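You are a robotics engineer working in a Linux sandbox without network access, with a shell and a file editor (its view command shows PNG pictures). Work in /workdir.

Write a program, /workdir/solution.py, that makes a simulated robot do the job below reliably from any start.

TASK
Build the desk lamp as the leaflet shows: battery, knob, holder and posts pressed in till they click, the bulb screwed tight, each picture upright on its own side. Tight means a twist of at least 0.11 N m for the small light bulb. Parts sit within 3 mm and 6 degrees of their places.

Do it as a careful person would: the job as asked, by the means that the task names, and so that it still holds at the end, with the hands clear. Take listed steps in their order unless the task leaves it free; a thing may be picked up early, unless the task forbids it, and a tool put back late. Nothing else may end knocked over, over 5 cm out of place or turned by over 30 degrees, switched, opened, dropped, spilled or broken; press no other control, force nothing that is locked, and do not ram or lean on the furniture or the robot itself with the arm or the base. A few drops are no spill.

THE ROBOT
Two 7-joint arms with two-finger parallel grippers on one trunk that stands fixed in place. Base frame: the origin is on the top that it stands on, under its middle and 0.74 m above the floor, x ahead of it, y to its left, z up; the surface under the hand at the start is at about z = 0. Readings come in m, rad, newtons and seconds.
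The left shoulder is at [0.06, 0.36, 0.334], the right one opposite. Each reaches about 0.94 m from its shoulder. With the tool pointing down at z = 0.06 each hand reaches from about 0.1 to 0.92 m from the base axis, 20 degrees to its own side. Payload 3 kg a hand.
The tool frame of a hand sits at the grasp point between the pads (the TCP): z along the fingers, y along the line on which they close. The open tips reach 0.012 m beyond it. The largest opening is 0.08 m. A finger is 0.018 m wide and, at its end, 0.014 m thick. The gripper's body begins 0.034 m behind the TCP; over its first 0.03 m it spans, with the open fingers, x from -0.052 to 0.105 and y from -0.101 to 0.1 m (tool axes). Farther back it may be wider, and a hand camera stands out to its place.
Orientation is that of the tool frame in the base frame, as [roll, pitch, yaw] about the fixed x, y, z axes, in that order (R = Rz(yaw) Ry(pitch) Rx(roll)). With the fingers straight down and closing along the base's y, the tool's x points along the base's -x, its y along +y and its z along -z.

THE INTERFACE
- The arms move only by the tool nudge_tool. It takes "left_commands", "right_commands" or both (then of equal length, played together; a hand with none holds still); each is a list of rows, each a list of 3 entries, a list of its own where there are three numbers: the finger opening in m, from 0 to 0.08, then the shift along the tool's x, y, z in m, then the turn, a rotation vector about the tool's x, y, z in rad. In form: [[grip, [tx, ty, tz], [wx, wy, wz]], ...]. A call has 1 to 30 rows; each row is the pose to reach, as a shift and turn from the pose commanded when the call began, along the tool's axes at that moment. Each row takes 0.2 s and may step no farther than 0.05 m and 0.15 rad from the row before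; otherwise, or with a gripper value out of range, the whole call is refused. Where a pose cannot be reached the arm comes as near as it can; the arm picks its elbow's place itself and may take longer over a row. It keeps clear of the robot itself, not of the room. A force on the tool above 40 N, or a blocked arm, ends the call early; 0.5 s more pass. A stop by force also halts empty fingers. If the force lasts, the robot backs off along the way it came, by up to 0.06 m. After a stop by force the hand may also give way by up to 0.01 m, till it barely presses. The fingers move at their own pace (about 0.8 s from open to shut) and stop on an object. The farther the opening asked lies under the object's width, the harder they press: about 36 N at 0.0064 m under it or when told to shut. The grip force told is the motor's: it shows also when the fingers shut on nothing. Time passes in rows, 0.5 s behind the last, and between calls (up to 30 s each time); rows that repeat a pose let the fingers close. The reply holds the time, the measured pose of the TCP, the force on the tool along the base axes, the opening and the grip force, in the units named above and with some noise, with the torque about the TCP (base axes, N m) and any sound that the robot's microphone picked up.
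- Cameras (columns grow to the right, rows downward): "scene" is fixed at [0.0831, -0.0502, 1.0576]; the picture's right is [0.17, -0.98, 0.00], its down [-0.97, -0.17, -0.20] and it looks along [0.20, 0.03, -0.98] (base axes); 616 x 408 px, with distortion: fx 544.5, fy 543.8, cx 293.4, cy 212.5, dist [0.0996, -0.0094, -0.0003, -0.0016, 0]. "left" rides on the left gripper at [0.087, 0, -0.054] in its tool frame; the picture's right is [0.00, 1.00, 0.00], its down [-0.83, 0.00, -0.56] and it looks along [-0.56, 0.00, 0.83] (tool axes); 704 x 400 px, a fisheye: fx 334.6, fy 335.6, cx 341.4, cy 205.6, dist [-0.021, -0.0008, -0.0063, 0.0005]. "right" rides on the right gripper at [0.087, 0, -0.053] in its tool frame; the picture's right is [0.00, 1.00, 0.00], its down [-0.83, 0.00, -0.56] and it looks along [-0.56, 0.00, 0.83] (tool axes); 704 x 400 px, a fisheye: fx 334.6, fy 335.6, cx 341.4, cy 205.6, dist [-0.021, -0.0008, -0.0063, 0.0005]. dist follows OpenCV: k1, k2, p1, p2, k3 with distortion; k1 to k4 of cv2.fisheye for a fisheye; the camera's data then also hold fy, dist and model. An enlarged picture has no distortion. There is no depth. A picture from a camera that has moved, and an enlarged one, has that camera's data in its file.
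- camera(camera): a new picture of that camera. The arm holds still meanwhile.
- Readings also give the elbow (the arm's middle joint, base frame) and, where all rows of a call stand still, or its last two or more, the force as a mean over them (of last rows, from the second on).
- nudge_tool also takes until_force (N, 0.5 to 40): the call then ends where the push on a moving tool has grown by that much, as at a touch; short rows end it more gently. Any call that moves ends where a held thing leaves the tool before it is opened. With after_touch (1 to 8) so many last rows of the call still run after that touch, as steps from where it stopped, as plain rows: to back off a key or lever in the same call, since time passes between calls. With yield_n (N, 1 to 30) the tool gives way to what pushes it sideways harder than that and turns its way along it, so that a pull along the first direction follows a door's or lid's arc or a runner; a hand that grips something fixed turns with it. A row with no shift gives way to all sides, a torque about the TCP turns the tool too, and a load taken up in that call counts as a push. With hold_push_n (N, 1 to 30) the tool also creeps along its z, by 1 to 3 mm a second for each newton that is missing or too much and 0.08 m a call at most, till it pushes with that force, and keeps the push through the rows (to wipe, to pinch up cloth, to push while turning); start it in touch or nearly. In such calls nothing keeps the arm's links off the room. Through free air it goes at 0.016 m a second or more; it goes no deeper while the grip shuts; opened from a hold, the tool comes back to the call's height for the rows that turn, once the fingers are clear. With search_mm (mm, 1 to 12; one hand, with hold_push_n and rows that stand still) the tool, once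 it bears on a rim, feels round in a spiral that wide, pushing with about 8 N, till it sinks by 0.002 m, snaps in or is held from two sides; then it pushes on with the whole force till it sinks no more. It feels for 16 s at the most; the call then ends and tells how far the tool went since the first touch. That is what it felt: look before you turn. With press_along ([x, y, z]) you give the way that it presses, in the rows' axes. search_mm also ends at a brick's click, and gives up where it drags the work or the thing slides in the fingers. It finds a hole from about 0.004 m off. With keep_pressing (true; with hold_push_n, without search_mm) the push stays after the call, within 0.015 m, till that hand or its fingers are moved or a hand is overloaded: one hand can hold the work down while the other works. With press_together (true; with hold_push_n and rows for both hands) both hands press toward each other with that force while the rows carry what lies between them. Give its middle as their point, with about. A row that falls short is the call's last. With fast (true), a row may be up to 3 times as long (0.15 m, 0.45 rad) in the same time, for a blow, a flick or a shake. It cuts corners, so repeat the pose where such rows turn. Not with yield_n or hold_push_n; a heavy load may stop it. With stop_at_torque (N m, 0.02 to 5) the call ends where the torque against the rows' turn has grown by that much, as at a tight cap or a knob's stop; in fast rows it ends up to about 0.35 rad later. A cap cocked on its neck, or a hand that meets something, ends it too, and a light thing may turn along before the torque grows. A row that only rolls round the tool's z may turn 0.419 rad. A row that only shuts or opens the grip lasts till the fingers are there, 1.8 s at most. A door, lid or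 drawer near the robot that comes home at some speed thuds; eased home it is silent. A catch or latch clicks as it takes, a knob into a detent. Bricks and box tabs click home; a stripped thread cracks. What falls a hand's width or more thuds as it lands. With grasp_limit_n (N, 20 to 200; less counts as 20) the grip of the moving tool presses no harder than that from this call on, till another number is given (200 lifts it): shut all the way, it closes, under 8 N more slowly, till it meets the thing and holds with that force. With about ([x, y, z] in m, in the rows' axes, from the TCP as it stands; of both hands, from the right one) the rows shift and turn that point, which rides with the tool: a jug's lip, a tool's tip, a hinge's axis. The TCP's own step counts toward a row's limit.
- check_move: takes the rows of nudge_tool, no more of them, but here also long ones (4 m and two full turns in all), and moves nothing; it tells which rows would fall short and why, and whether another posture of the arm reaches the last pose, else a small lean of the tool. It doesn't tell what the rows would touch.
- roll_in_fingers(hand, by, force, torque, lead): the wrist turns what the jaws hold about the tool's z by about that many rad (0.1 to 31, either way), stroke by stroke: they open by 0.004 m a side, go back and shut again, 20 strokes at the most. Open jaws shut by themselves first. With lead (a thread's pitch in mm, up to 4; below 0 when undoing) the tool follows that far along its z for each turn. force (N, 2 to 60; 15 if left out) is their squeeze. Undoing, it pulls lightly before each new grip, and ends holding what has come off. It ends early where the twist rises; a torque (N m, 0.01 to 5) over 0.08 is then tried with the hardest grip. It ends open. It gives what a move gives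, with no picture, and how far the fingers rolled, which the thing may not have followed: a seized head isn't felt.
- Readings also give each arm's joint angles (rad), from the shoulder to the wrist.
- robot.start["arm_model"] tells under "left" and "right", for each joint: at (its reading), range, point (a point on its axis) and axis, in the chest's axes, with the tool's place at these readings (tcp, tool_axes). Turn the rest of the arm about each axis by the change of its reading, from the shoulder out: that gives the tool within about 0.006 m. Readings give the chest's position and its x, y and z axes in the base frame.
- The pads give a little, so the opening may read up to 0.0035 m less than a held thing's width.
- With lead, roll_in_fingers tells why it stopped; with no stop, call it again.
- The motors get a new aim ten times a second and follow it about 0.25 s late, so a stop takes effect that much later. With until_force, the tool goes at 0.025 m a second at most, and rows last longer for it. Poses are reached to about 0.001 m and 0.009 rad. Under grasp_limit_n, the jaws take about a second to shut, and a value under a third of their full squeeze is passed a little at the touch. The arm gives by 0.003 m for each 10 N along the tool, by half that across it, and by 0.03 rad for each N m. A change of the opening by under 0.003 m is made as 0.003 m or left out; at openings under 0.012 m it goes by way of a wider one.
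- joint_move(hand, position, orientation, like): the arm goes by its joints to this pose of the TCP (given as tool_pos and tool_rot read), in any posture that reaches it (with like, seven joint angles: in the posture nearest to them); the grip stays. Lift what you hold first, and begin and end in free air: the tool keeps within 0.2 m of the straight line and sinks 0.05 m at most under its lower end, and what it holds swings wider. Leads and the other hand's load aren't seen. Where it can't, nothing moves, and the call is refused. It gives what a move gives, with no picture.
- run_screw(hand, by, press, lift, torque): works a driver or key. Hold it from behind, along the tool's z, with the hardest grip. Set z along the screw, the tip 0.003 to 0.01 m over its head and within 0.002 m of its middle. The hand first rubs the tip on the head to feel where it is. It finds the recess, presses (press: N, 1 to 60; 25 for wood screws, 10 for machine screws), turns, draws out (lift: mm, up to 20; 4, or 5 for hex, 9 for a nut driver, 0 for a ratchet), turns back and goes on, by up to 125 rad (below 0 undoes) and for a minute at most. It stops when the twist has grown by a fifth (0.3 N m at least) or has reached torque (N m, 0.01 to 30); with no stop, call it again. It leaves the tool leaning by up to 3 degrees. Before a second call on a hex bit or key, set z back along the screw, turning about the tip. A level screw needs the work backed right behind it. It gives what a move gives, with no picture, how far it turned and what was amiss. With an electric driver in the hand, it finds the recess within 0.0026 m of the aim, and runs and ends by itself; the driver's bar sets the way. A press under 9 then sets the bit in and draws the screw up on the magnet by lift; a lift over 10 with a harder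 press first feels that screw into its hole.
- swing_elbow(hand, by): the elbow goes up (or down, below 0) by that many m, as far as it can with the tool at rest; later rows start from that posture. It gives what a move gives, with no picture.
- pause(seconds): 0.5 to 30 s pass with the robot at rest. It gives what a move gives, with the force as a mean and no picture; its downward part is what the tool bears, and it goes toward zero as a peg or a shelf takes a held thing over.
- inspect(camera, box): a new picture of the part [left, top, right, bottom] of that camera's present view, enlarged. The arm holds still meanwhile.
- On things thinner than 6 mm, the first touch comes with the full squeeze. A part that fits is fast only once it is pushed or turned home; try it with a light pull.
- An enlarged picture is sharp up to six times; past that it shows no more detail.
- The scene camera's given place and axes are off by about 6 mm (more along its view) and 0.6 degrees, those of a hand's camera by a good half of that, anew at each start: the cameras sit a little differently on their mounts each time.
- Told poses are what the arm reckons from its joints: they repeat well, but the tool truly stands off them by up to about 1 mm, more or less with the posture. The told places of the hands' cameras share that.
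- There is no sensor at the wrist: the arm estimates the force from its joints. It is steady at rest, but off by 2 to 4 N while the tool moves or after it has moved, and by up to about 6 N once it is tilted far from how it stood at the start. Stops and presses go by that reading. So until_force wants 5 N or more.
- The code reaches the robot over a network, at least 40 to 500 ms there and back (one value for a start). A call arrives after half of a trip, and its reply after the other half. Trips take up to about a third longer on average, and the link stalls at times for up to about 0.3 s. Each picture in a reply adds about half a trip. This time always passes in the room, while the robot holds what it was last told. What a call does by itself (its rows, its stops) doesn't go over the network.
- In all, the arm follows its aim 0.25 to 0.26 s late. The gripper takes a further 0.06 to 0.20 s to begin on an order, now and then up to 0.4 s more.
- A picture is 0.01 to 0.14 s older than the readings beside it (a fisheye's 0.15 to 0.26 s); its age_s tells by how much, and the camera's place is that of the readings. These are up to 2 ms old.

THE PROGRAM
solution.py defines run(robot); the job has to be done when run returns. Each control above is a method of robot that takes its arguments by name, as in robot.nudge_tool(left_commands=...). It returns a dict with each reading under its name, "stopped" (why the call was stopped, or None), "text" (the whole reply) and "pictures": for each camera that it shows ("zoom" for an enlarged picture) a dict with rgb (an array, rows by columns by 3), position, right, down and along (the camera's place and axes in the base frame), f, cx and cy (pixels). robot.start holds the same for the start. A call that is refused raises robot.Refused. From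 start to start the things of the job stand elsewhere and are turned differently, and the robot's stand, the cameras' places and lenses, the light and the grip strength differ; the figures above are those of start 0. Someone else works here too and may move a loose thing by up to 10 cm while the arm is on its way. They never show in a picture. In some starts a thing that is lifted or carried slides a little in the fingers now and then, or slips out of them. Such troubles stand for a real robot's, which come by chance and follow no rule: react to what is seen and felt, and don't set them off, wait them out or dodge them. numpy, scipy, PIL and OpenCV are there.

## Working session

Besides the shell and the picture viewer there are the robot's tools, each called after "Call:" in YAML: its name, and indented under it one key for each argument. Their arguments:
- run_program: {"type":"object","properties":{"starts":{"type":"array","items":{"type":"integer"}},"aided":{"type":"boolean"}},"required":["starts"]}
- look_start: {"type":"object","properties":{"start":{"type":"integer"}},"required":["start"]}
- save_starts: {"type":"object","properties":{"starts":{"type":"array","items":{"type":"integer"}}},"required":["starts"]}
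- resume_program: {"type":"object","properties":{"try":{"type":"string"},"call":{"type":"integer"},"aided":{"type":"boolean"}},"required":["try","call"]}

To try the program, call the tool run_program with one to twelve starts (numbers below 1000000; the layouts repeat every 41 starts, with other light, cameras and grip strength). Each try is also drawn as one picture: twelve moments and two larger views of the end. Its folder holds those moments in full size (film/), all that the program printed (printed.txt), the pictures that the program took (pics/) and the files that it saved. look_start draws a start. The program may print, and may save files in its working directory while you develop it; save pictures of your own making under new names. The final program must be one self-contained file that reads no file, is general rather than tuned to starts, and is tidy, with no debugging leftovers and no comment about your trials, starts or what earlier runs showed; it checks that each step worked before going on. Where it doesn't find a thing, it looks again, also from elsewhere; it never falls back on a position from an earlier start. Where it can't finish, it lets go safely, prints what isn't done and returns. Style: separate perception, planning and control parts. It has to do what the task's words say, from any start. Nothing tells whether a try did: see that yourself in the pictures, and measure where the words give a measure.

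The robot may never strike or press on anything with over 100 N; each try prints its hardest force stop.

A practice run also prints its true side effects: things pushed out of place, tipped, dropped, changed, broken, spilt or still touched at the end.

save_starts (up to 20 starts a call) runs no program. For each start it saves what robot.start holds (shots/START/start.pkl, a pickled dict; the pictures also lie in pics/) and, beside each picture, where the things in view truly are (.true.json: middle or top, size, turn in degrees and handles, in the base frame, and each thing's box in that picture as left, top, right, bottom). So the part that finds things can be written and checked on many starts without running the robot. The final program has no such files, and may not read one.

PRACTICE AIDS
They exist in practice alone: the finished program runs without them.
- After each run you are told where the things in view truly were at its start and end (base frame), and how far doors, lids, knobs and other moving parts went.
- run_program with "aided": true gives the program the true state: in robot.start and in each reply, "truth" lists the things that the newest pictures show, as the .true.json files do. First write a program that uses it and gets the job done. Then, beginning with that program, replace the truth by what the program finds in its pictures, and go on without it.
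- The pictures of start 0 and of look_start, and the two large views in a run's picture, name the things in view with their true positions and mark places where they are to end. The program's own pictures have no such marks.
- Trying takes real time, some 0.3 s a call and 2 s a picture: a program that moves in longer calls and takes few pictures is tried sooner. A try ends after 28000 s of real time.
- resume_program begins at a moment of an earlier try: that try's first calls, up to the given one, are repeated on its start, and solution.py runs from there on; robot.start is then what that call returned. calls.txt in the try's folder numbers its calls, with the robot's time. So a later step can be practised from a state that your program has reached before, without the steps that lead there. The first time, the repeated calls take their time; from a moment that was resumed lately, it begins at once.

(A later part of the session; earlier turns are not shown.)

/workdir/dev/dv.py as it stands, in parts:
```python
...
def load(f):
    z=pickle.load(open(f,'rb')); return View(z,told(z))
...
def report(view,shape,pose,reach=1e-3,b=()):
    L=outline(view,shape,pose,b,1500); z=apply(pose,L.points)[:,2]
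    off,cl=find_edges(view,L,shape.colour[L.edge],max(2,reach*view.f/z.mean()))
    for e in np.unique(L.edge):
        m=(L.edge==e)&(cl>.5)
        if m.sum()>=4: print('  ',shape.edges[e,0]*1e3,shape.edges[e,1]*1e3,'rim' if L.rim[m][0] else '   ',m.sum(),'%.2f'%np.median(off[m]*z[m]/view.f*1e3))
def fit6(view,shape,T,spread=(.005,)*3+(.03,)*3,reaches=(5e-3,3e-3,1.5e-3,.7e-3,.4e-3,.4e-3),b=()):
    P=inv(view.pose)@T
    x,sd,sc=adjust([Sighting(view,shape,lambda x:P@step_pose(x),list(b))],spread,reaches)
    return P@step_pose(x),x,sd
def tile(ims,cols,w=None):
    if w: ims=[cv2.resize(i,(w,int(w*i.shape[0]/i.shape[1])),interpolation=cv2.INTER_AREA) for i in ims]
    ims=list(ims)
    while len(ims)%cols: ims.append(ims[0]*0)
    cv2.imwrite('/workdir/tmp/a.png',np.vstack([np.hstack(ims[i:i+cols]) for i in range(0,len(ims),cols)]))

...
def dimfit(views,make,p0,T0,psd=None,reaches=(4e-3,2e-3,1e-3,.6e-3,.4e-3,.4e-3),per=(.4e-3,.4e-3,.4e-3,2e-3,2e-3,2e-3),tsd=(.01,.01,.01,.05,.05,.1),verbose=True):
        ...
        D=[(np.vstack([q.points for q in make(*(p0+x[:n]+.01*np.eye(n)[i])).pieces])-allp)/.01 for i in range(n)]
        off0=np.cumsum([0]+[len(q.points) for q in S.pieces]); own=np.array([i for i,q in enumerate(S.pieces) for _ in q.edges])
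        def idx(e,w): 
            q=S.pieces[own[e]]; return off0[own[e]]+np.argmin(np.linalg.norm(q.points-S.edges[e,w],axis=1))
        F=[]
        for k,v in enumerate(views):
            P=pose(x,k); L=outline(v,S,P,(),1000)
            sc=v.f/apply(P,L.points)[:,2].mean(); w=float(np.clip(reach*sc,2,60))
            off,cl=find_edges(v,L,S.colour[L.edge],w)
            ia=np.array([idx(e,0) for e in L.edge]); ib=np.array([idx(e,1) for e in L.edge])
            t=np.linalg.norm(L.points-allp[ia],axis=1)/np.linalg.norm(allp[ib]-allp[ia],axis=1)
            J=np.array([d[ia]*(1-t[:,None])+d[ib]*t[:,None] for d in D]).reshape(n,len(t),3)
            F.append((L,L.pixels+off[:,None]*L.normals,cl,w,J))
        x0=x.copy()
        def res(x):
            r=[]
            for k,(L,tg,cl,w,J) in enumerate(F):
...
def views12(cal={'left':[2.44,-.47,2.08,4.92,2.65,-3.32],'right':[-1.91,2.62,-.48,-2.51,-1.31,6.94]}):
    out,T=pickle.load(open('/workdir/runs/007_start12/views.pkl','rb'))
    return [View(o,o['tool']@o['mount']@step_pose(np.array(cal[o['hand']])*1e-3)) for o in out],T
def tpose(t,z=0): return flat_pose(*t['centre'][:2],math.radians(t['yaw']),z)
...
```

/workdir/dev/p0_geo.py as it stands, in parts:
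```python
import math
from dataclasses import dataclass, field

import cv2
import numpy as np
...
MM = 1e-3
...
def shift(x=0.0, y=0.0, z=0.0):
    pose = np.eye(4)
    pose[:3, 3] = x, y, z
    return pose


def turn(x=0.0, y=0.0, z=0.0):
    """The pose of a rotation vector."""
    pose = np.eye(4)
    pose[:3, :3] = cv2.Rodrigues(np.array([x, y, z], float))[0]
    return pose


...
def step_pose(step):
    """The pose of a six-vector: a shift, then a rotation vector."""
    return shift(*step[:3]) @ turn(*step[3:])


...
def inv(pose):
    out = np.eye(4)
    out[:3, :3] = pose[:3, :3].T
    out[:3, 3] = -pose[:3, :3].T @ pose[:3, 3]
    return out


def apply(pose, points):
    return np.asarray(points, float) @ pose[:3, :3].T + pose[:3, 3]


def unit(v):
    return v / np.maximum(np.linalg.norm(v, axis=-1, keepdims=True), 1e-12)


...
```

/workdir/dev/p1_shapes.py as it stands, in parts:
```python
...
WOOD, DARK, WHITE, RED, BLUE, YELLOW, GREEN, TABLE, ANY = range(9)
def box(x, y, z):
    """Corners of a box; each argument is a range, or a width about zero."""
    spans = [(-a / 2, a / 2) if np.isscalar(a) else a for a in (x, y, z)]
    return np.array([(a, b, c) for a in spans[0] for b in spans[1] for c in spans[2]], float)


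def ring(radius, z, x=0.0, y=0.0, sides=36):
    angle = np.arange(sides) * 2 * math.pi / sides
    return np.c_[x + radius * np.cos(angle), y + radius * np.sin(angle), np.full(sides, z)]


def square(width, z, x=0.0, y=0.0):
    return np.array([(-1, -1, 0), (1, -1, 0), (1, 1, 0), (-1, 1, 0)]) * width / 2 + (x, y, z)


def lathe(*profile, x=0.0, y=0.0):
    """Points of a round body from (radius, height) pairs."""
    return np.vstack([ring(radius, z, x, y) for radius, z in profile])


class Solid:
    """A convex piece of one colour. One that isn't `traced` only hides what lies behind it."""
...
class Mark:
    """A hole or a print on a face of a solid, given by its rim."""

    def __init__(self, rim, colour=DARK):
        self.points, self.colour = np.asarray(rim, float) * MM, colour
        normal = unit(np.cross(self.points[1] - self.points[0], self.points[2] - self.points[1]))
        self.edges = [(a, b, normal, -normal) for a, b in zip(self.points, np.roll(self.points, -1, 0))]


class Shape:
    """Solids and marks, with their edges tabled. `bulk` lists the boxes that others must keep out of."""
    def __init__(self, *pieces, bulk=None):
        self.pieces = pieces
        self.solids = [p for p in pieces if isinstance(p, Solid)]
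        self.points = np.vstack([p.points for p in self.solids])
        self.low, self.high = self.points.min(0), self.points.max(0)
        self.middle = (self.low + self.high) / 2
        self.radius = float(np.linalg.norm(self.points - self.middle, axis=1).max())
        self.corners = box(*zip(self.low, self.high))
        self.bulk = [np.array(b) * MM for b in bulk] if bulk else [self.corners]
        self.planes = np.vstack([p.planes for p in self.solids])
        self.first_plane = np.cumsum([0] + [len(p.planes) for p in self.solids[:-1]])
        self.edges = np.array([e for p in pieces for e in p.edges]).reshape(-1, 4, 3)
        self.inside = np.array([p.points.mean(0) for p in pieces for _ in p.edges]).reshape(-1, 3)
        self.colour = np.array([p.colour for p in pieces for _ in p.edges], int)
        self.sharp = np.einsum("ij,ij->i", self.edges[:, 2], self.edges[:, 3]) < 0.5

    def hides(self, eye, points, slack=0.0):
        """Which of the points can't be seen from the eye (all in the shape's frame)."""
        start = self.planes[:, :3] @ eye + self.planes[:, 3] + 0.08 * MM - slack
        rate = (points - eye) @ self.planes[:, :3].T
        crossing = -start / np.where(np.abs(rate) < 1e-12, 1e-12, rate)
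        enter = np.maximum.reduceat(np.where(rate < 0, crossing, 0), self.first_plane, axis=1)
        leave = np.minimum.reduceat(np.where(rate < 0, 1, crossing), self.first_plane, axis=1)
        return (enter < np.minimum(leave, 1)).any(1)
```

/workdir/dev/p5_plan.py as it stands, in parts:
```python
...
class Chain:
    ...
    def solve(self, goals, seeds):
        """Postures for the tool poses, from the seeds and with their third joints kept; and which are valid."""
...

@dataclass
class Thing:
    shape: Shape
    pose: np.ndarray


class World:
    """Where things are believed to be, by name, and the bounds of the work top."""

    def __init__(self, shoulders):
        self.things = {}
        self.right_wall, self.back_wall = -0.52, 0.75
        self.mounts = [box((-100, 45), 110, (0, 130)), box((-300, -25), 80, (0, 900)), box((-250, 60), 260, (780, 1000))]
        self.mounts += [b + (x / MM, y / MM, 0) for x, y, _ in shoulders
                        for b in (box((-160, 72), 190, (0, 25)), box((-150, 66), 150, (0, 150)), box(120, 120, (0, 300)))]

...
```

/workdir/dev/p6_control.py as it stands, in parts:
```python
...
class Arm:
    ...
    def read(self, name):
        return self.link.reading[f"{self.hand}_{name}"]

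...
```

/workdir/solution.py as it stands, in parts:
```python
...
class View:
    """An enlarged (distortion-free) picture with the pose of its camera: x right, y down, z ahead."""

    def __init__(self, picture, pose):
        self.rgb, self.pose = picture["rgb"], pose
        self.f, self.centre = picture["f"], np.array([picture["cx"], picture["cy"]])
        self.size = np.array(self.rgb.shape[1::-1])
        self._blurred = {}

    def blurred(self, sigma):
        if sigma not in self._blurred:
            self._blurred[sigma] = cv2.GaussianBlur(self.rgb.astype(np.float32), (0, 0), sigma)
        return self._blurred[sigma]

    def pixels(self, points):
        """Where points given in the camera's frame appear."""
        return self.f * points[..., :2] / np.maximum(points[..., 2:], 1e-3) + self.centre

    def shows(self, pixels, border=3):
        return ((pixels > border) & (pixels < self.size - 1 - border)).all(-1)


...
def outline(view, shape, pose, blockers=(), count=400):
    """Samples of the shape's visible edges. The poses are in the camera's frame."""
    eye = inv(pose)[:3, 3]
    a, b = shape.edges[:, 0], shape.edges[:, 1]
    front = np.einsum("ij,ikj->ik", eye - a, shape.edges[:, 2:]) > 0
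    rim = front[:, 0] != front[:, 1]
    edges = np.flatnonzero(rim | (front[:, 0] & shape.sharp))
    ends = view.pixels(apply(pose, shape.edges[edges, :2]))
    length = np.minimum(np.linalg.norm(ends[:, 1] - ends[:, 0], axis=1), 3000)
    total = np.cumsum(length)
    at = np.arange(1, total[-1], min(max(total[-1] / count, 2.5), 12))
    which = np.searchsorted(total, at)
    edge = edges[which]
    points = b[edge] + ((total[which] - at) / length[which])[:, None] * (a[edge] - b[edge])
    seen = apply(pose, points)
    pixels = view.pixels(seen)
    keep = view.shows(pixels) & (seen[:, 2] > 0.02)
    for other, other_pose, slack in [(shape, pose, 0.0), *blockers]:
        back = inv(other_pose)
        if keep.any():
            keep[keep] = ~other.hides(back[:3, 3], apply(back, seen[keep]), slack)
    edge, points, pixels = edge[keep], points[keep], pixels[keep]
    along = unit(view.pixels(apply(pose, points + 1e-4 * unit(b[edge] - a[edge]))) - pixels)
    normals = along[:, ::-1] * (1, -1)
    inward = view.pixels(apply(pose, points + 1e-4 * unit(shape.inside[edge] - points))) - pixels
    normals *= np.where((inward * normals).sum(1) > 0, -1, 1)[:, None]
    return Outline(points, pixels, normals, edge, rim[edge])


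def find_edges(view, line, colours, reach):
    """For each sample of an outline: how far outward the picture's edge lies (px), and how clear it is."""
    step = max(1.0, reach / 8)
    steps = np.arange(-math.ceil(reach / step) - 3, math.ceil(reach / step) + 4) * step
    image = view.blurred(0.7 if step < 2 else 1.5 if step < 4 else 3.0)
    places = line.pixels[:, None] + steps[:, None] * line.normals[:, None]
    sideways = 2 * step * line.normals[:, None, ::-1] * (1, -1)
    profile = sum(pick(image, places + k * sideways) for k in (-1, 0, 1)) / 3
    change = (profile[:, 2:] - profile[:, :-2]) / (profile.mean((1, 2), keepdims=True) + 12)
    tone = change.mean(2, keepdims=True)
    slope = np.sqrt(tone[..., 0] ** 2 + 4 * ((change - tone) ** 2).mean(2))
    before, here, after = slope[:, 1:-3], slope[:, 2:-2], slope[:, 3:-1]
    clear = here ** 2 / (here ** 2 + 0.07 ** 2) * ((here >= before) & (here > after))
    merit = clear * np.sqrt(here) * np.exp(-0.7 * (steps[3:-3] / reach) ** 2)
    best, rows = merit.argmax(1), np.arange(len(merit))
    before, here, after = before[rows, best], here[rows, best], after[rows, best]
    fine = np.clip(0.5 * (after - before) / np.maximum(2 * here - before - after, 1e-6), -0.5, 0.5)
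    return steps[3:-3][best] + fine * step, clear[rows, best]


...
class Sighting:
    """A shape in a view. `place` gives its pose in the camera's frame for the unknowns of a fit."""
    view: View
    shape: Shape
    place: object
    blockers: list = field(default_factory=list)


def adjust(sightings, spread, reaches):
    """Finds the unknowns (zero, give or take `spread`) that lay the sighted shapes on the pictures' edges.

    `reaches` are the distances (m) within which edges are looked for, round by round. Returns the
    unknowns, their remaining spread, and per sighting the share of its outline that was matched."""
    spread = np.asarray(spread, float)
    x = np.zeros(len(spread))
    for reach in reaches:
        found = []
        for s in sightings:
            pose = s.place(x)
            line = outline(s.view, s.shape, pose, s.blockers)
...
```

View /workdir/tmp/a.png

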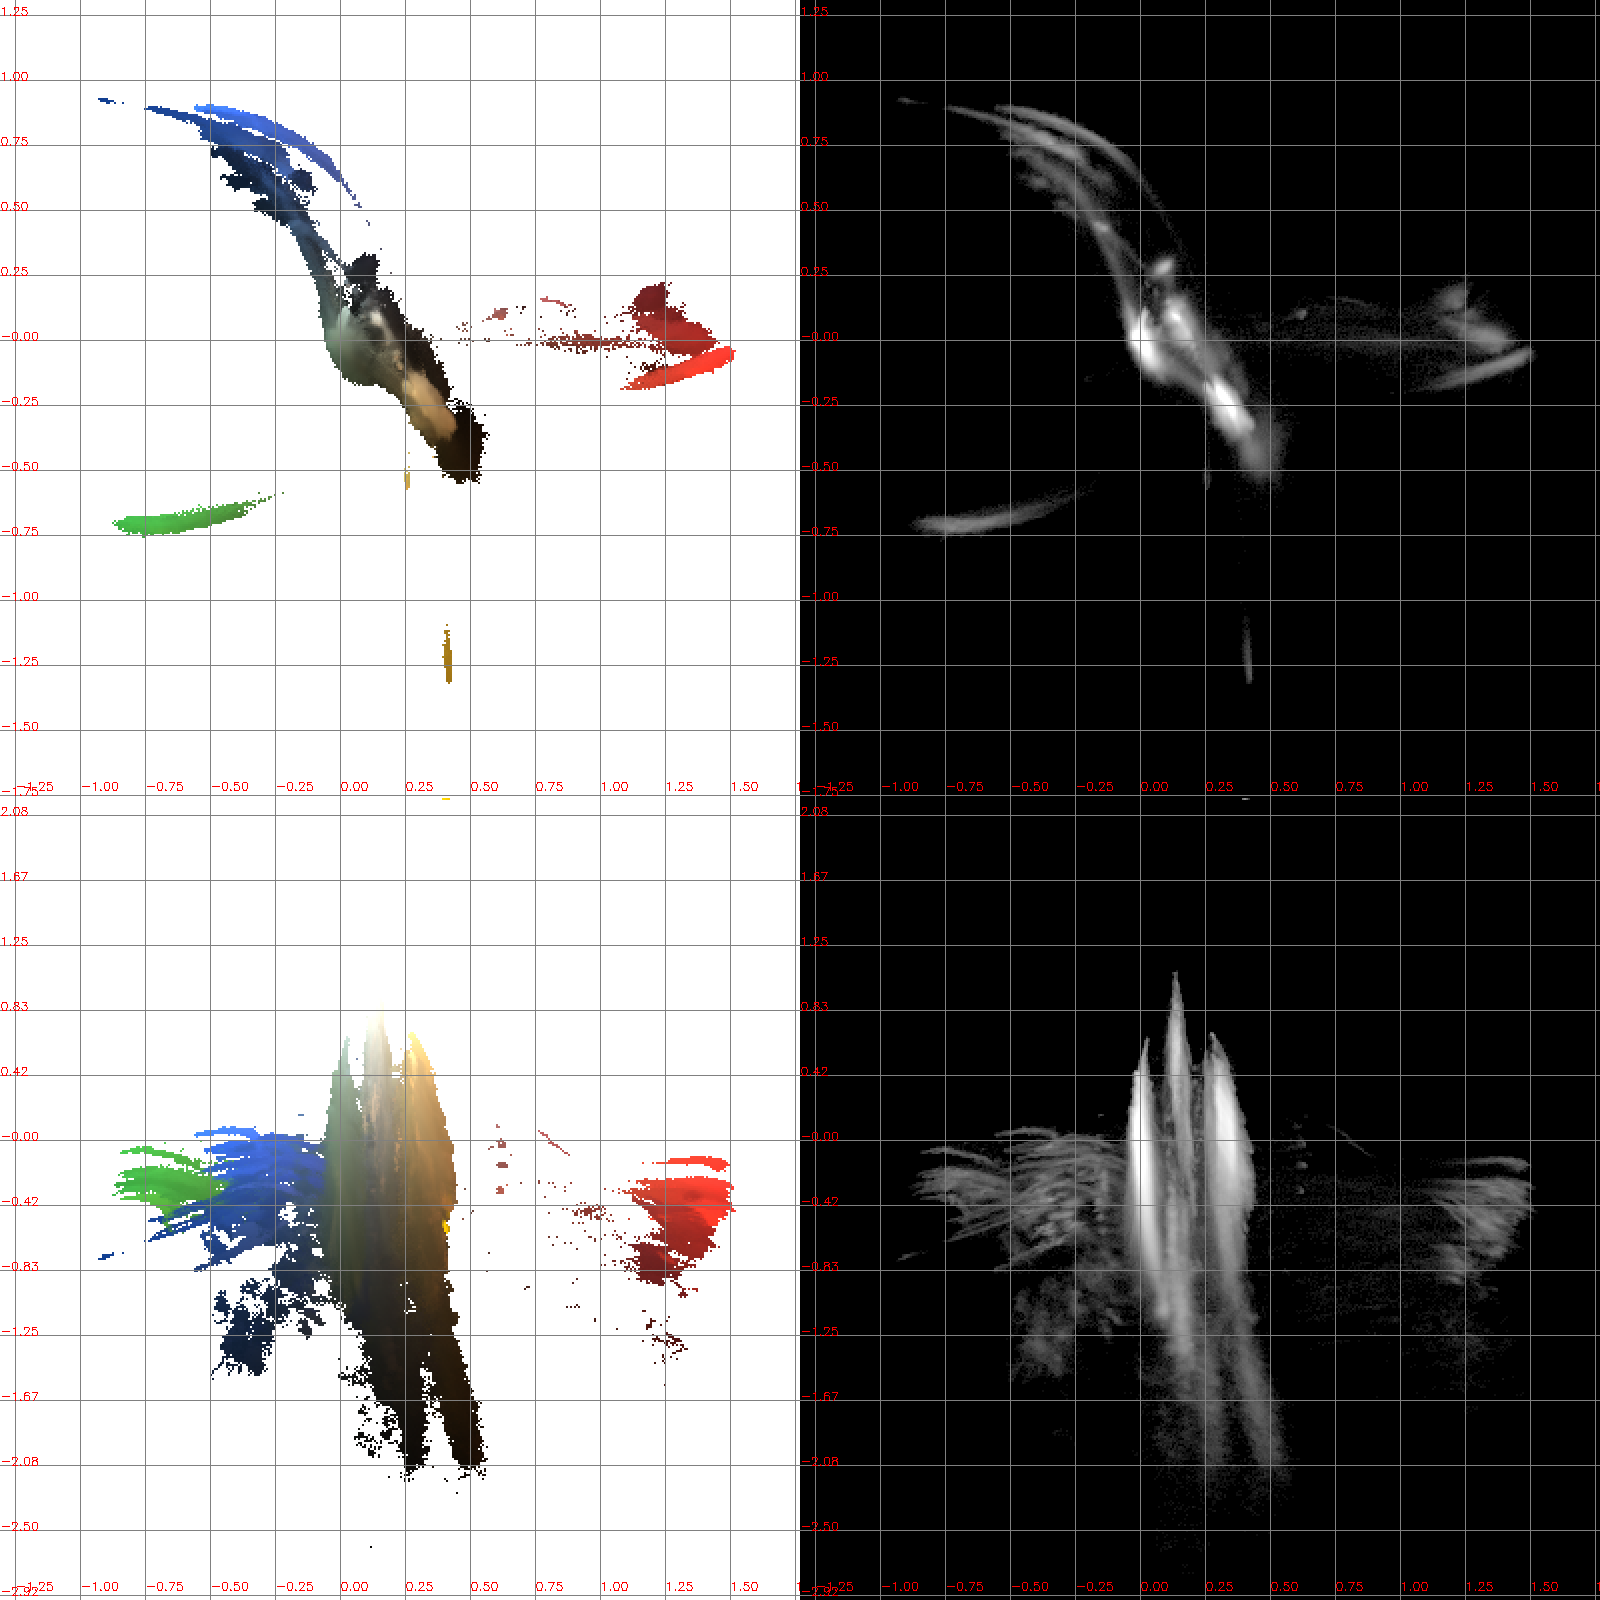

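```bash
cd /workdir; python3 - <<'E'
s=open('dev/p0_geo.py').read()
s=s.replace("from dataclasses import dataclass, field\n","from dataclasses import dataclass, field\nfrom functools import cached_property\n")
open('dev/p0_geo.py','w').write(s)
E
cat > dev/p2_kit.py <<'E'


# ======================================================================================
# The kit. The base's frame has x toward the knob's side and y toward the back.
# ======================================================================================

DECK = 20.0
LAMP_AXIS_Y = 30.0
POST_HOLES = [(x, LAMP_AXIS_Y + y) for y in (40, -40) for x in (-40, 40)]
CLIP_X, SHAFT_X, CONTROLS_Y = -25.0, 36.0, -58.0
STAND_PLACES = [(x, 35.0, 18.0) for x in (-78, -26, 26, 78)]
RACK_PLACES = [(x, 0.0, 4.0) for x in (-123, -41, 41, 123)]
QUADRANTS = [(s, t) for s in (-1, 1) for t in (-1, 1)]


def clip_walls():
    ends = [box((s * 25, s * 27.5), 32.8, (DECK, 29)) for s in (-1, 1)]
    sides = [box((s * 12, s * 25), (t * 13.9, t * 16.4), (DECK, 29)) for s, t in QUADRANTS]
    return [wall + (CLIP_X, CONTROLS_Y, 0) for wall in ends + sides]


def post_pieces(at=(0, 0, 0)):
    prongs = [np.vstack([box((2 * s, 8 * s), (2 * t, 8 * t), (0, 106)), box((3 * s, 8 * s), (3 * t, 8 * t), (106, 110))])
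              for s, t in QUADRANTS]
    return [*[Solid(prong + at, DARK) for prong in prongs], Solid(box(8, 8, (0, 110)) + at, DARK, traced=False),
            Solid(lathe((3, 110), (3, 117.8), (1.8, 119)) + at, DARK)]


def peg(width):
    return np.vstack([square(width, 0), square(width, -10), square(width - 2, -11)])


def panel_shape(colour):
    print_rim = ring(17, 0)[:, [0, 2, 1]] + (0, -1.5, 55)
    return Shape(Solid(box(71, 3, (0, 109)), WOOD),
                 Mark(print_rim, colour, traced=False), Mark(print_rim * (-1, -1, 1), colour, traced=False))


BASE = Shape(
    Solid(box(120, 180, (2.3, DECK)), WOOD),
    *[Mark(square(10.8, DECK, x, y)) for x, y in POST_HOLES], Mark(square(14.8, DECK, 0, LAMP_AXIS_Y)),
    *[Solid(wall, DARK) for wall in clip_walls()],
    Solid(lathe((8, DECK), (8, 24), x=SHAFT_X, y=CONTROLS_Y)),
    Solid(lathe((3, 24), (3, 34), (2, 35), x=SHAFT_X, y=CONTROLS_Y)),
    bulk=[box(120, 180, (0, DECK)), *clip_walls(), box(7, 7, (DECK, 35)) + (SHAFT_X, CONTROLS_Y, 0)])
BATTERY = Shape(
    Solid(np.vstack([box((-24.25, 20.75), 25.5, (0.5, 16.5)), box((-23.75, 20.25), 26.5, (0.5, 16.5)),
                     box((-23.75, 20.25), 25.5, (0, 17))]), BLUE),
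    Mark(square(1, 0) * (12, 25.4, 0) + (14.2, 0, 17), WHITE),
    Solid(box((20.75, 24.25), 20, (5, 12)), traced=False))
KNOB = Shape(Solid(lathe((11.8, 0), (11.8, 15), (10.5, 16.5)), RED))
HOLDER = Shape(Solid(lathe((14, 0), (14, 26)), WHITE), Solid(peg(14), WHITE), Mark(ring(7.4, 26), ANY))
BULB = Shape(
    Solid(lathe(*[(17.5 * math.cos(a), 43.5 + 17.5 * math.sin(a)) for a in np.linspace(-0.5, 1.5, 13)], (11.5, 28)), WHITE),
    Solid(lathe((8.5, 17), (11.5, 28)), WHITE), Solid(lathe((3.5, 0), (6.6, 3), (6.6, 17))),
    bulk=[box(35, 35, (28, 61)), box(22, 22, (17, 28)), box(14, 14, (0, 17))])
POST = Shape(*post_pieces(), Solid(peg(10), DARK))
PANELS = {"tree": panel_shape(GREEN), "rocket": panel_shape(BLUE), "star": panel_shape(YELLOW), "heart": panel_shape(RED)}
ROOF = Shape(
    Solid(box(108, 108, (0, 6)), WOOD),
    *[Mark(ring(3.8, 6, 40 * s, 40 * t), ANY) for s, t in QUADRANTS],
    *[Mark(ring(5, 6, 12 * (s + t), 12 * (s - t)), ANY) for s, t in QUADRANTS],
    Solid(lathe((9, 6), (9, 23), (8, 24)), DARK), bulk=[box(108, 108, (0, 6)), box(18, 18, (6, 24))])

STAND = Shape(Solid(box(200, 110, (0, 18)), WOOD), *[Mark(square(16, 18, x, -30)) for x in (-52, 52)])
FULL_STAND = Shape(*STAND.pieces, *[Solid(box(16, 16, (0, 110)) + at, DARK) for at in STAND_PLACES])
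RACK = Shape(Solid(box(332, 60, (0, 20)), WOOD))
FULL_RACK = Shape(*RACK.pieces, *[Solid(box(71, 3, (16, 109)) + at, traced=False) for at in RACK_PLACES])
E
python3 - <<'E'
s=open('/workdir/dev/p1_shapes.py').read()
s=s.replace('''    def __init__(self, rim, colour=DARK):
        self.points, self.colour = np.asarray(rim, float) * MM, colour
        normal = unit(np.cross(self.points[1] - self.points[0], self.points[2] - self.points[1]))
        self.edges = [(a, b, normal, -normal) for a, b in zip(self.points, np.roll(self.points, -1, 0))]
''','''    def __init__(self, rim, colour=DARK, traced=True):
        self.points, self.colour = np.asarray(rim, float) * MM, colour
        self.normal = unit(np.cross(self.points[1] - self.points[0], self.points[2] - self.points[1]) * 1e6)
        self.edges = [(a, b, self.normal, -self.normal)
                      for a, b in zip(self.points, np.roll(self.points, -1, 0)) if traced]
''')
s=s.replace('''        self.low, self.high = self.points.min(0), self.points.max(0)''','''        self.main_colour = pieces[0].colour
        self.low, self.high = self.points.min(0), self.points.max(0)''')
s+='''

@dataclass
class Thing:
    shape: Shape
    pose: np.ndarray

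    @property
    def middle(self):
        return apply(self.pose, self.shape.middle)

    @property
    def corners(self):
        return apply(self.pose, self.shape.corners)
'''
open('/workdir/dev/p1_shapes.py','w').write(s)
s=open('/workdir/dev/p5_plan.py').read()
s=s.replace('''@dataclass
class Thing:
    shape: Shape
    pose: np.ndarray


''','')
open('/workdir/dev/p5_plan.py','w').write(s)
E
cat > dev/p3_vision.py <<'E'


# ======================================================================================
# Perception: pictures, their colours, and fitting shapes to them
# ======================================================================================

# Mean and spread of log(red / green), log(blue / green) and log brightness, each less the table's.
TINTS = [(TABLE, (0.0, -0.01, -0.05), (0.035, 0.06, 0.4)), (TABLE, (0.05, -0.08, -0.4), (0.04, 0.06, 0.3)),
         (WHITE, (0.14, 0.07, 0.25), (0.045, 0.08, 0.4)), (WOOD, (0.33, -0.25, -0.05), (0.07, 0.09, 0.4)),
         (DARK, (0.14, 0.08, -1.0), (0.08, 0.15, 0.25)), (DARK, (0.3, -0.15, -1.6), (0.2, 0.3, 0.4)),
         (RED, (1.1, 0.0, -0.6), (0.3, 0.12, 0.5)), (BLUE, (-0.3, 0.6, -0.5), (0.2, 0.17, 0.5)),
         (GREEN, (-0.6, -0.68, -0.3), (0.2, 0.15, 0.5)), (YELLOW, (0.35, -1.3, -0.4), (0.12, 0.4, 0.6))]


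class View:
    """An enlarged (distortion-free) picture with the pose of its camera: x right, y down, z ahead.

    `balance` is the table's tint in this camera; `hands` are the robot's own parts that may be in the way."""

    def __init__(self, picture, pose, balance=None, hands=()):
        self.rgb, self.pose, self.hands = picture["rgb"], pose, list(hands)
        self.f, self.centre = picture["f"], np.array([picture["cx"], picture["cy"]])
        self.size = np.array(self.rgb.shape[1::-1])
        self._blurred = {}
        self.balance = self._table_tint() if balance is None else balance

    def blurred(self, sigma):
        if sigma not in self._blurred:
            self._blurred[sigma] = cv2.GaussianBlur(self.rgb.astype(np.float32), (0, 0), sigma)
        return self._blurred[sigma]

    def _tints(self):
        red, green, blue = np.log(self.blurred(1.5) + 4).transpose(2, 0, 1)
        return np.stack([red - green, blue - green, (red + green + blue) / 3])

    def _table_tint(self):
        tints = self._tints()[:, ::4, ::4].reshape(3, -1)
        return np.median(tints[:, tints[0] < np.percentile(tints[0], 55)], axis=1)

    @cached_property
    def colours(self):
        tints = self._tints()
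        cost = [sum(((t - float(zero + m)) / s) ** 2 + 2 * math.log(s) for t, zero, m, s in zip(tints, self.balance, mean, spread))
                for _, mean, spread in TINTS]
        return np.array([colour for colour, _, _ in TINTS], np.uint8)[np.argmin(cost, axis=0)]

    def colours_at(self, pixels):
        x, y = np.moveaxis(np.clip(pixels.round().astype(int), 0, self.size - 1), -1, 0)
        return self.colours[y, x]

    def pixels(self, points):
        """Where points given in the camera's frame appear."""
        return self.f * points[..., :2] / np.maximum(points[..., 2:], 1e-3) + self.centre

    def shows(self, pixels, border=3):
        return ((pixels > border) & (pixels < self.size - 1 - border)).all(-1)

    def hidden(self, points, things):
        """Which of the points (room frame) lie behind one of the things or the hands."""
        eye, out = self.pose[:3, 3], np.zeros(len(points), bool)
        rays = unit(points - eye)
        for thing in [*things, *self.hands]:
            ahead = thing.middle - eye
            near = ~out & (ahead @ ahead - np.maximum(rays @ ahead, 0) ** 2 < thing.shape.radius ** 2)
            if near.any():
                back = inv(thing.pose)
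                out[near] = thing.shape.hides(apply(back, eye), apply(back, points[near]))
        return out

    def flattened(self, centre, count, pitch, things=()):
        """The colours on a level grid of 2 * count + 1 points a side, rows along y; ANY where it can't be seen."""
        steps = np.arange(-count, count + 1) * pitch
        points = centre + np.stack([*np.meshgrid(steps, steps), np.zeros((len(steps),) * 2)], -1).reshape(-1, 3)
        pixels = self.pixels(apply(inv(self.pose), points))
        seen = self.shows(pixels)
        seen[seen] = ~self.hidden(points[seen], things)
        return np.where(seen, self.colours_at(pixels), ANY).reshape(len(steps), -1)


@dataclass
class Outline:
    """Samples of a shape's visible edges: in the shape's frame, in the picture, and what lies inside them."""
    points: np.ndarray
    pixels: np.ndarray
    normals: np.ndarray
    edge: np.ndarray
    colour: np.ndarray
    rim: np.ndarray


def outline(view, shape, pose, blockers=(), count=400):
    """The outline of a shape whose pose is given in the camera's frame."""
    eye = inv(pose)[:3, 3]
    a, b = shape.edges[:, 0], shape.edges[:, 1]
    front = np.einsum("ij,ikj->ik", eye - a, shape.edges[:, 2:]) > 0
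    rim = front[:, 0] != front[:, 1]
    edges = np.flatnonzero(rim | (front[:, 0] & shape.sharp))
    ends = view.pixels(apply(pose, shape.edges[edges, :2]))
    length = np.minimum(np.linalg.norm(ends[:, 1] - ends[:, 0], axis=1), 3000)
    total = np.cumsum(length)
    at = np.arange(1, total[-1], min(max(total[-1] / count, 2.5), 12))
    which = np.searchsorted(total, at)
    edge = edges[which]
    points = b[edge] + ((total[which] - at) / length[which])[:, None] * (a[edge] - b[edge])
    seen = apply(pose, points)
    pixels = view.pixels(seen)
    keep = view.shows(pixels) & (seen[:, 2] > 0.02)
    keep[keep] = ~shape.hides(eye, points[keep]) & ~view.hidden(apply(view.pose, seen[keep]), blockers)
    edge, points, pixels = edge[keep], points[keep], pixels[keep]
    along = unit(view.pixels(apply(pose, points + 1e-4 * unit(b[edge] - a[edge]))) - pixels)
    normals = along[:, ::-1] * (1, -1)
    inward = view.pixels(apply(pose, points + 1e-4 * unit(shape.inside[edge] - points))) - pixels
    normals *= np.where((inward * normals).sum(1) > 0, -1, 1)[:, None]
    return Outline(points, pixels, normals, edge, shape.colour[edge], rim[edge])


def find_edges(view, line, reach):
    """For each sample of an outline: how far outward the picture's edge lies (px), and how clear it is."""
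    step = max(1.0, reach / 8)
    steps = np.arange(-math.ceil(reach / step) - 3, math.ceil(reach / step) + 4) * step
    image = view.blurred(0.7 if step < 2 else 1.5 if step < 4 else 3.0)
    places = line.pixels[:, None] + steps[:, None] * line.normals[:, None]
    sideways = 2 * step * line.normals[:, None, ::-1] * (1, -1)
    profile = sum(cv2.remap(image, (places + k * sideways).astype(np.float32), None, cv2.INTER_LINEAR,
                            borderMode=cv2.BORDER_REPLICATE) for k in (-1, 0, 1)) / 3
    change = (profile[:, 2:] - profile[:, :-2]) / (profile.mean((1, 2), keepdims=True) + 12)
    tone = change.mean(2, keepdims=True)
    slope = np.sqrt(tone[..., 0] ** 2 + 4 * ((change - tone) ** 2).mean(2))
    before, here, after = slope[:, 1:-3], slope[:, 2:-2], slope[:, 3:-1]
    own = (view.colours_at(places) == line.colour[:, None]) | (line.colour == ANY)[:, None]
    suits = np.where(own[:, :-6], 1, 0.4) * np.where(own[:, 6:] & line.rim[:, None], 0.6, 1)
    clear = suits * here ** 2 / (here ** 2 + 0.05 ** 2) * ((here >= before) & (here > after))
    merit = clear * np.sqrt(here) * np.exp(-0.7 * (steps[3:-3] / reach) ** 2)
    best, rows = merit.argmax(1), np.arange(len(merit))
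    before, here, after = before[rows, best], here[rows, best], after[rows, best]
    fine = np.clip(0.5 * (after - before) / np.maximum(2 * here - before - after, 1e-6), -0.5, 0.5)
    return steps[3:-3][best] + fine * step, clear[rows, best]


@dataclass
class Sighting:
    """A shape in a view. `place` gives its pose in the camera's frame for the unknowns of a fit."""
    view: View
    shape: Shape
    place: object
    blockers: list = field(default_factory=list)

    def edges(self, x, reach):
        """The outline, the picture's edges within `reach` (m) of it, and that reach in px."""
        pose = self.place(x)
        line = outline(self.view, self.shape, pose, self.blockers)
        if len(line.points) < 8:
            return None
        window = float(np.clip(reach * self.view.f / apply(pose, line.points)[:, 2].mean(), 2.0, 60.0))
        return (line, *find_edges(self.view, line, window), window)

    def match(self, x):
        """How well the picture bears the shape out, from 0 to 1."""
        found = self.edges(x, 1.0 * MM)
        if found is None:
            return 0.0
        line, offset, clear, window = found
        weight = np.where(line.rim, 1, 0.2)
        return float(weight @ (clear / (1 + (offset / (0.5 * window)) ** 4)) / (weight.sum() + 5))


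def adjust(sightings, spread, reaches):
    """Finds the unknowns (zero, give or take `spread`) that lay the sighted shapes on the pictures' edges.

    `reaches` are the distances (m) within which edges are looked for, round by round."""
    spread = np.asarray(spread, float)
    x = np.zeros(len(spread))
    for reach in reaches:
        found = [(s, *edges) for s in sightings if (edges := s.edges(x, reach))]
        for _ in range(3):
            gram, pull = np.diag(spread ** -2), -x / spread ** 2
            for s, line, offset, clear, window in found:
                def miss(at):
                    moved = s.view.pixels(apply(s.place(at), line.points)) - line.pixels
                    return offset - (moved * line.normals).sum(1)
                now = miss(x)
                jac = np.stack([(now - miss(x + d)) * 1e5 for d in 1e-5 * np.eye(len(x))], 1)
                weight = clear * np.where(line.rim, 1, 0.4) / (1 + (now / (0.35 * window)) ** 2) ** 2 / window ** 2
                gram += jac.T @ (jac * weight[:, None])
                pull += jac.T @ (now * weight)
            x = x + np.linalg.solve(gram, pull)
    return x


def narrowing(reach):
    """Reaches for `adjust`, from the given one down to a fine one."""
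    return np.geomspace(reach, 0.45 * MM, 3 + int(math.log(max(reach / MM, 1)) / 0.5))


def refine(views, thing, frame, spread, reach, blockers=()):
    """Fits a thing that may be off by `spread`: along and about the frame's axes, then about its own z.

    Returns its pose and how well it matches."""
    local = inv(frame) @ thing.pose

    def pose(x):
        return frame @ step_pose(x[:6]) @ local @ turn(z=x[6])

    sightings = [Sighting(view, thing.shape, lambda x, back=inv(view.pose): back @ pose(x), blockers) for view in views]
    x = adjust(sightings, np.maximum(spread, 1e-6), narrowing(reach))
    return pose(x), max(s.match(x) for s in sightings)


def silhouette(view, thing, centre, count, pitch):
    """The thing's colours as they would show on the grid of `View.flattened`; TABLE beside it."""
    eye, out = view.pose[:3, 3], np.full((2 * count + 1,) * 2, TABLE, np.uint8)
    for piece in thing.shape.pieces:
        rays = apply(thing.pose, piece.points) - eye
        if isinstance(piece, Mark) and rays[0] @ thing.pose[:3, :3] @ piece.normal > 0:
            continue
        level = eye[:2] + rays[:, :2] * (centre[2] - eye[2]) / np.minimum(rays[:, 2:], -0.02)
        corners = (16 * ((level - centre[:2]) / pitch + count)).round().astype(np.int32)
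        cv2.fillConvexPoly(out, cv2.convexHull(corners), piece.colour, cv2.LINE_8, 4)
    return out


def search(view, shape, stances, around, radius, blockers=()):
    """Slides the shape, in each stance (a pose at the origin), over the picture near a place.

    Returns (score, pose) for each stance, best first; a score of 1 means that all colours agree."""
    pitch = max(shape.radius / 40, radius / 70, 0.6 * MM)
    count, slide = int(1.45 * shape.radius / pitch) + 4, int(radius / pitch)
    maps, found = {}, []
    for stance in stances:
        middle = apply(stance, shape.middle)
        centre = np.array([*around[:2], round(min(middle[2], 0.02), 2)])
        if centre[2] not in maps:
            flat = view.flattened(centre, count + slide, pitch, blockers)
            maps[centre[2]] = {c: np.where(flat == ANY, 0.4, flat == c).astype(np.float32) for c in set(shape.colours)}
        pose = shift(*(centre - middle)[:2]) @ stance
        drawn = silhouette(view, Thing(shape, pose), centre, count, pitch)
        body = (drawn != TABLE).astype(np.uint8)
        halo = cv2.dilate(body, np.ones((9, 9), np.uint8)) - body
        areas = {c: max(int((drawn == c).sum()), 1) for c in maps[centre[2]]}
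        score = 0
        for colour, area in areas.items():
            weights = (drawn == colour) * area ** -0.3 / sum(a ** 0.7 for a in areas.values())
            weights = weights - (colour == shape.main_colour) * 0.8 * halo / max(halo.sum(), 1)
            score = score + cv2.matchTemplate(maps[centre[2]][colour], weights.astype(np.float32), cv2.TM_CCORR)
        _, best, _, at = cv2.minMaxLoc(score)
        found.append((best, shift(*(np.array(at) - slide) * pitch) @ pose))
    return sorted(found, key=lambda f: -f[0])
E
python3 - <<'E'
s=open('/workdir/dev/p1_shapes.py').read()
s=s.replace("        self.main_colour = pieces[0].colour\n","        self.main_colour, self.colours = pieces[0].colour, {p.colour for p in pieces} - {ANY}\n")
s=s.replace("def hides(self, eye, points, slack=0.0):","def hides(self, eye, points):").replace(" + 0.08 * MM - slack"," + 0.08 * MM")
open('/workdir/dev/p1_shapes.py','w').write(s)
s=open('/workdir/dev/p3_vision.py').read().replace("for c in set(shape.colours)}","for c in shape.colours}")
open('/workdir/dev/p3_vision.py','w').write(s)
s=open('/workdir/dev/dv.py').read()
s=s.replace("find_edges(view,L,shape.colour[L.edge],","find_edges(view,L,").replace("find_edges(v,L,S.colour[L.edge],w)","find_edges(v,L,w)")
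s=s.replace("x,sd,sc=adjust(","sd=0;x=adjust(")
s=s.replace("    return [View(o,o['tool']@o['mount']@step_pose(np.array(cal[o['hand']])*1e-3)) for o in out],T","    return mkviews(out,cal),T")
s+='''
def mkviews(out,cal=None):
    bal={}; V=[]
    for o in out:
        v=View(o,o['tool']@o['mount']@step_pose(np.array(cal[o['hand']] if cal else [0]*6)*1e-3),bal.get(o['hand'])); bal[o['hand']]=v.balance; v.name=o['name']; v.hand=o['hand']; v.tool=o['tool']; v.width=o['width']; V.append(v)
    return V
PAL=np.array([(60,130,200),(0,0,0),(255,255,255),(0,0,255),(255,0,0),(0,255,255),(0,255,0),(70,90,70),(200,0,200)],'u1')
'''
open('/workdir/dev/dv.py','w').write(s)
E
cat > tmp/t.py <<'E'
exec(open('/workdir/dev/dv.py').read())
ims=[]
for s in (1,4,8):
    out,T=pickle.load(open(f'runs/008_start{s}/views.pkl','rb')); V=mkviews(out)
    sv=[v for v in V if v.name=='survey']; cl=[v for v in V if v.name not in('survey','base')]
    t=time.time()
    ims+=[PAL[v.colours] for v in (sv[0],sv[3],cl[0],cl[-1])]; print(time.time()-t)
tile(ims,4,480)
E
python3 tmp/t.py
```

```text
0.12744855880737305
0.10887408256530762
0.09096884727478027
```

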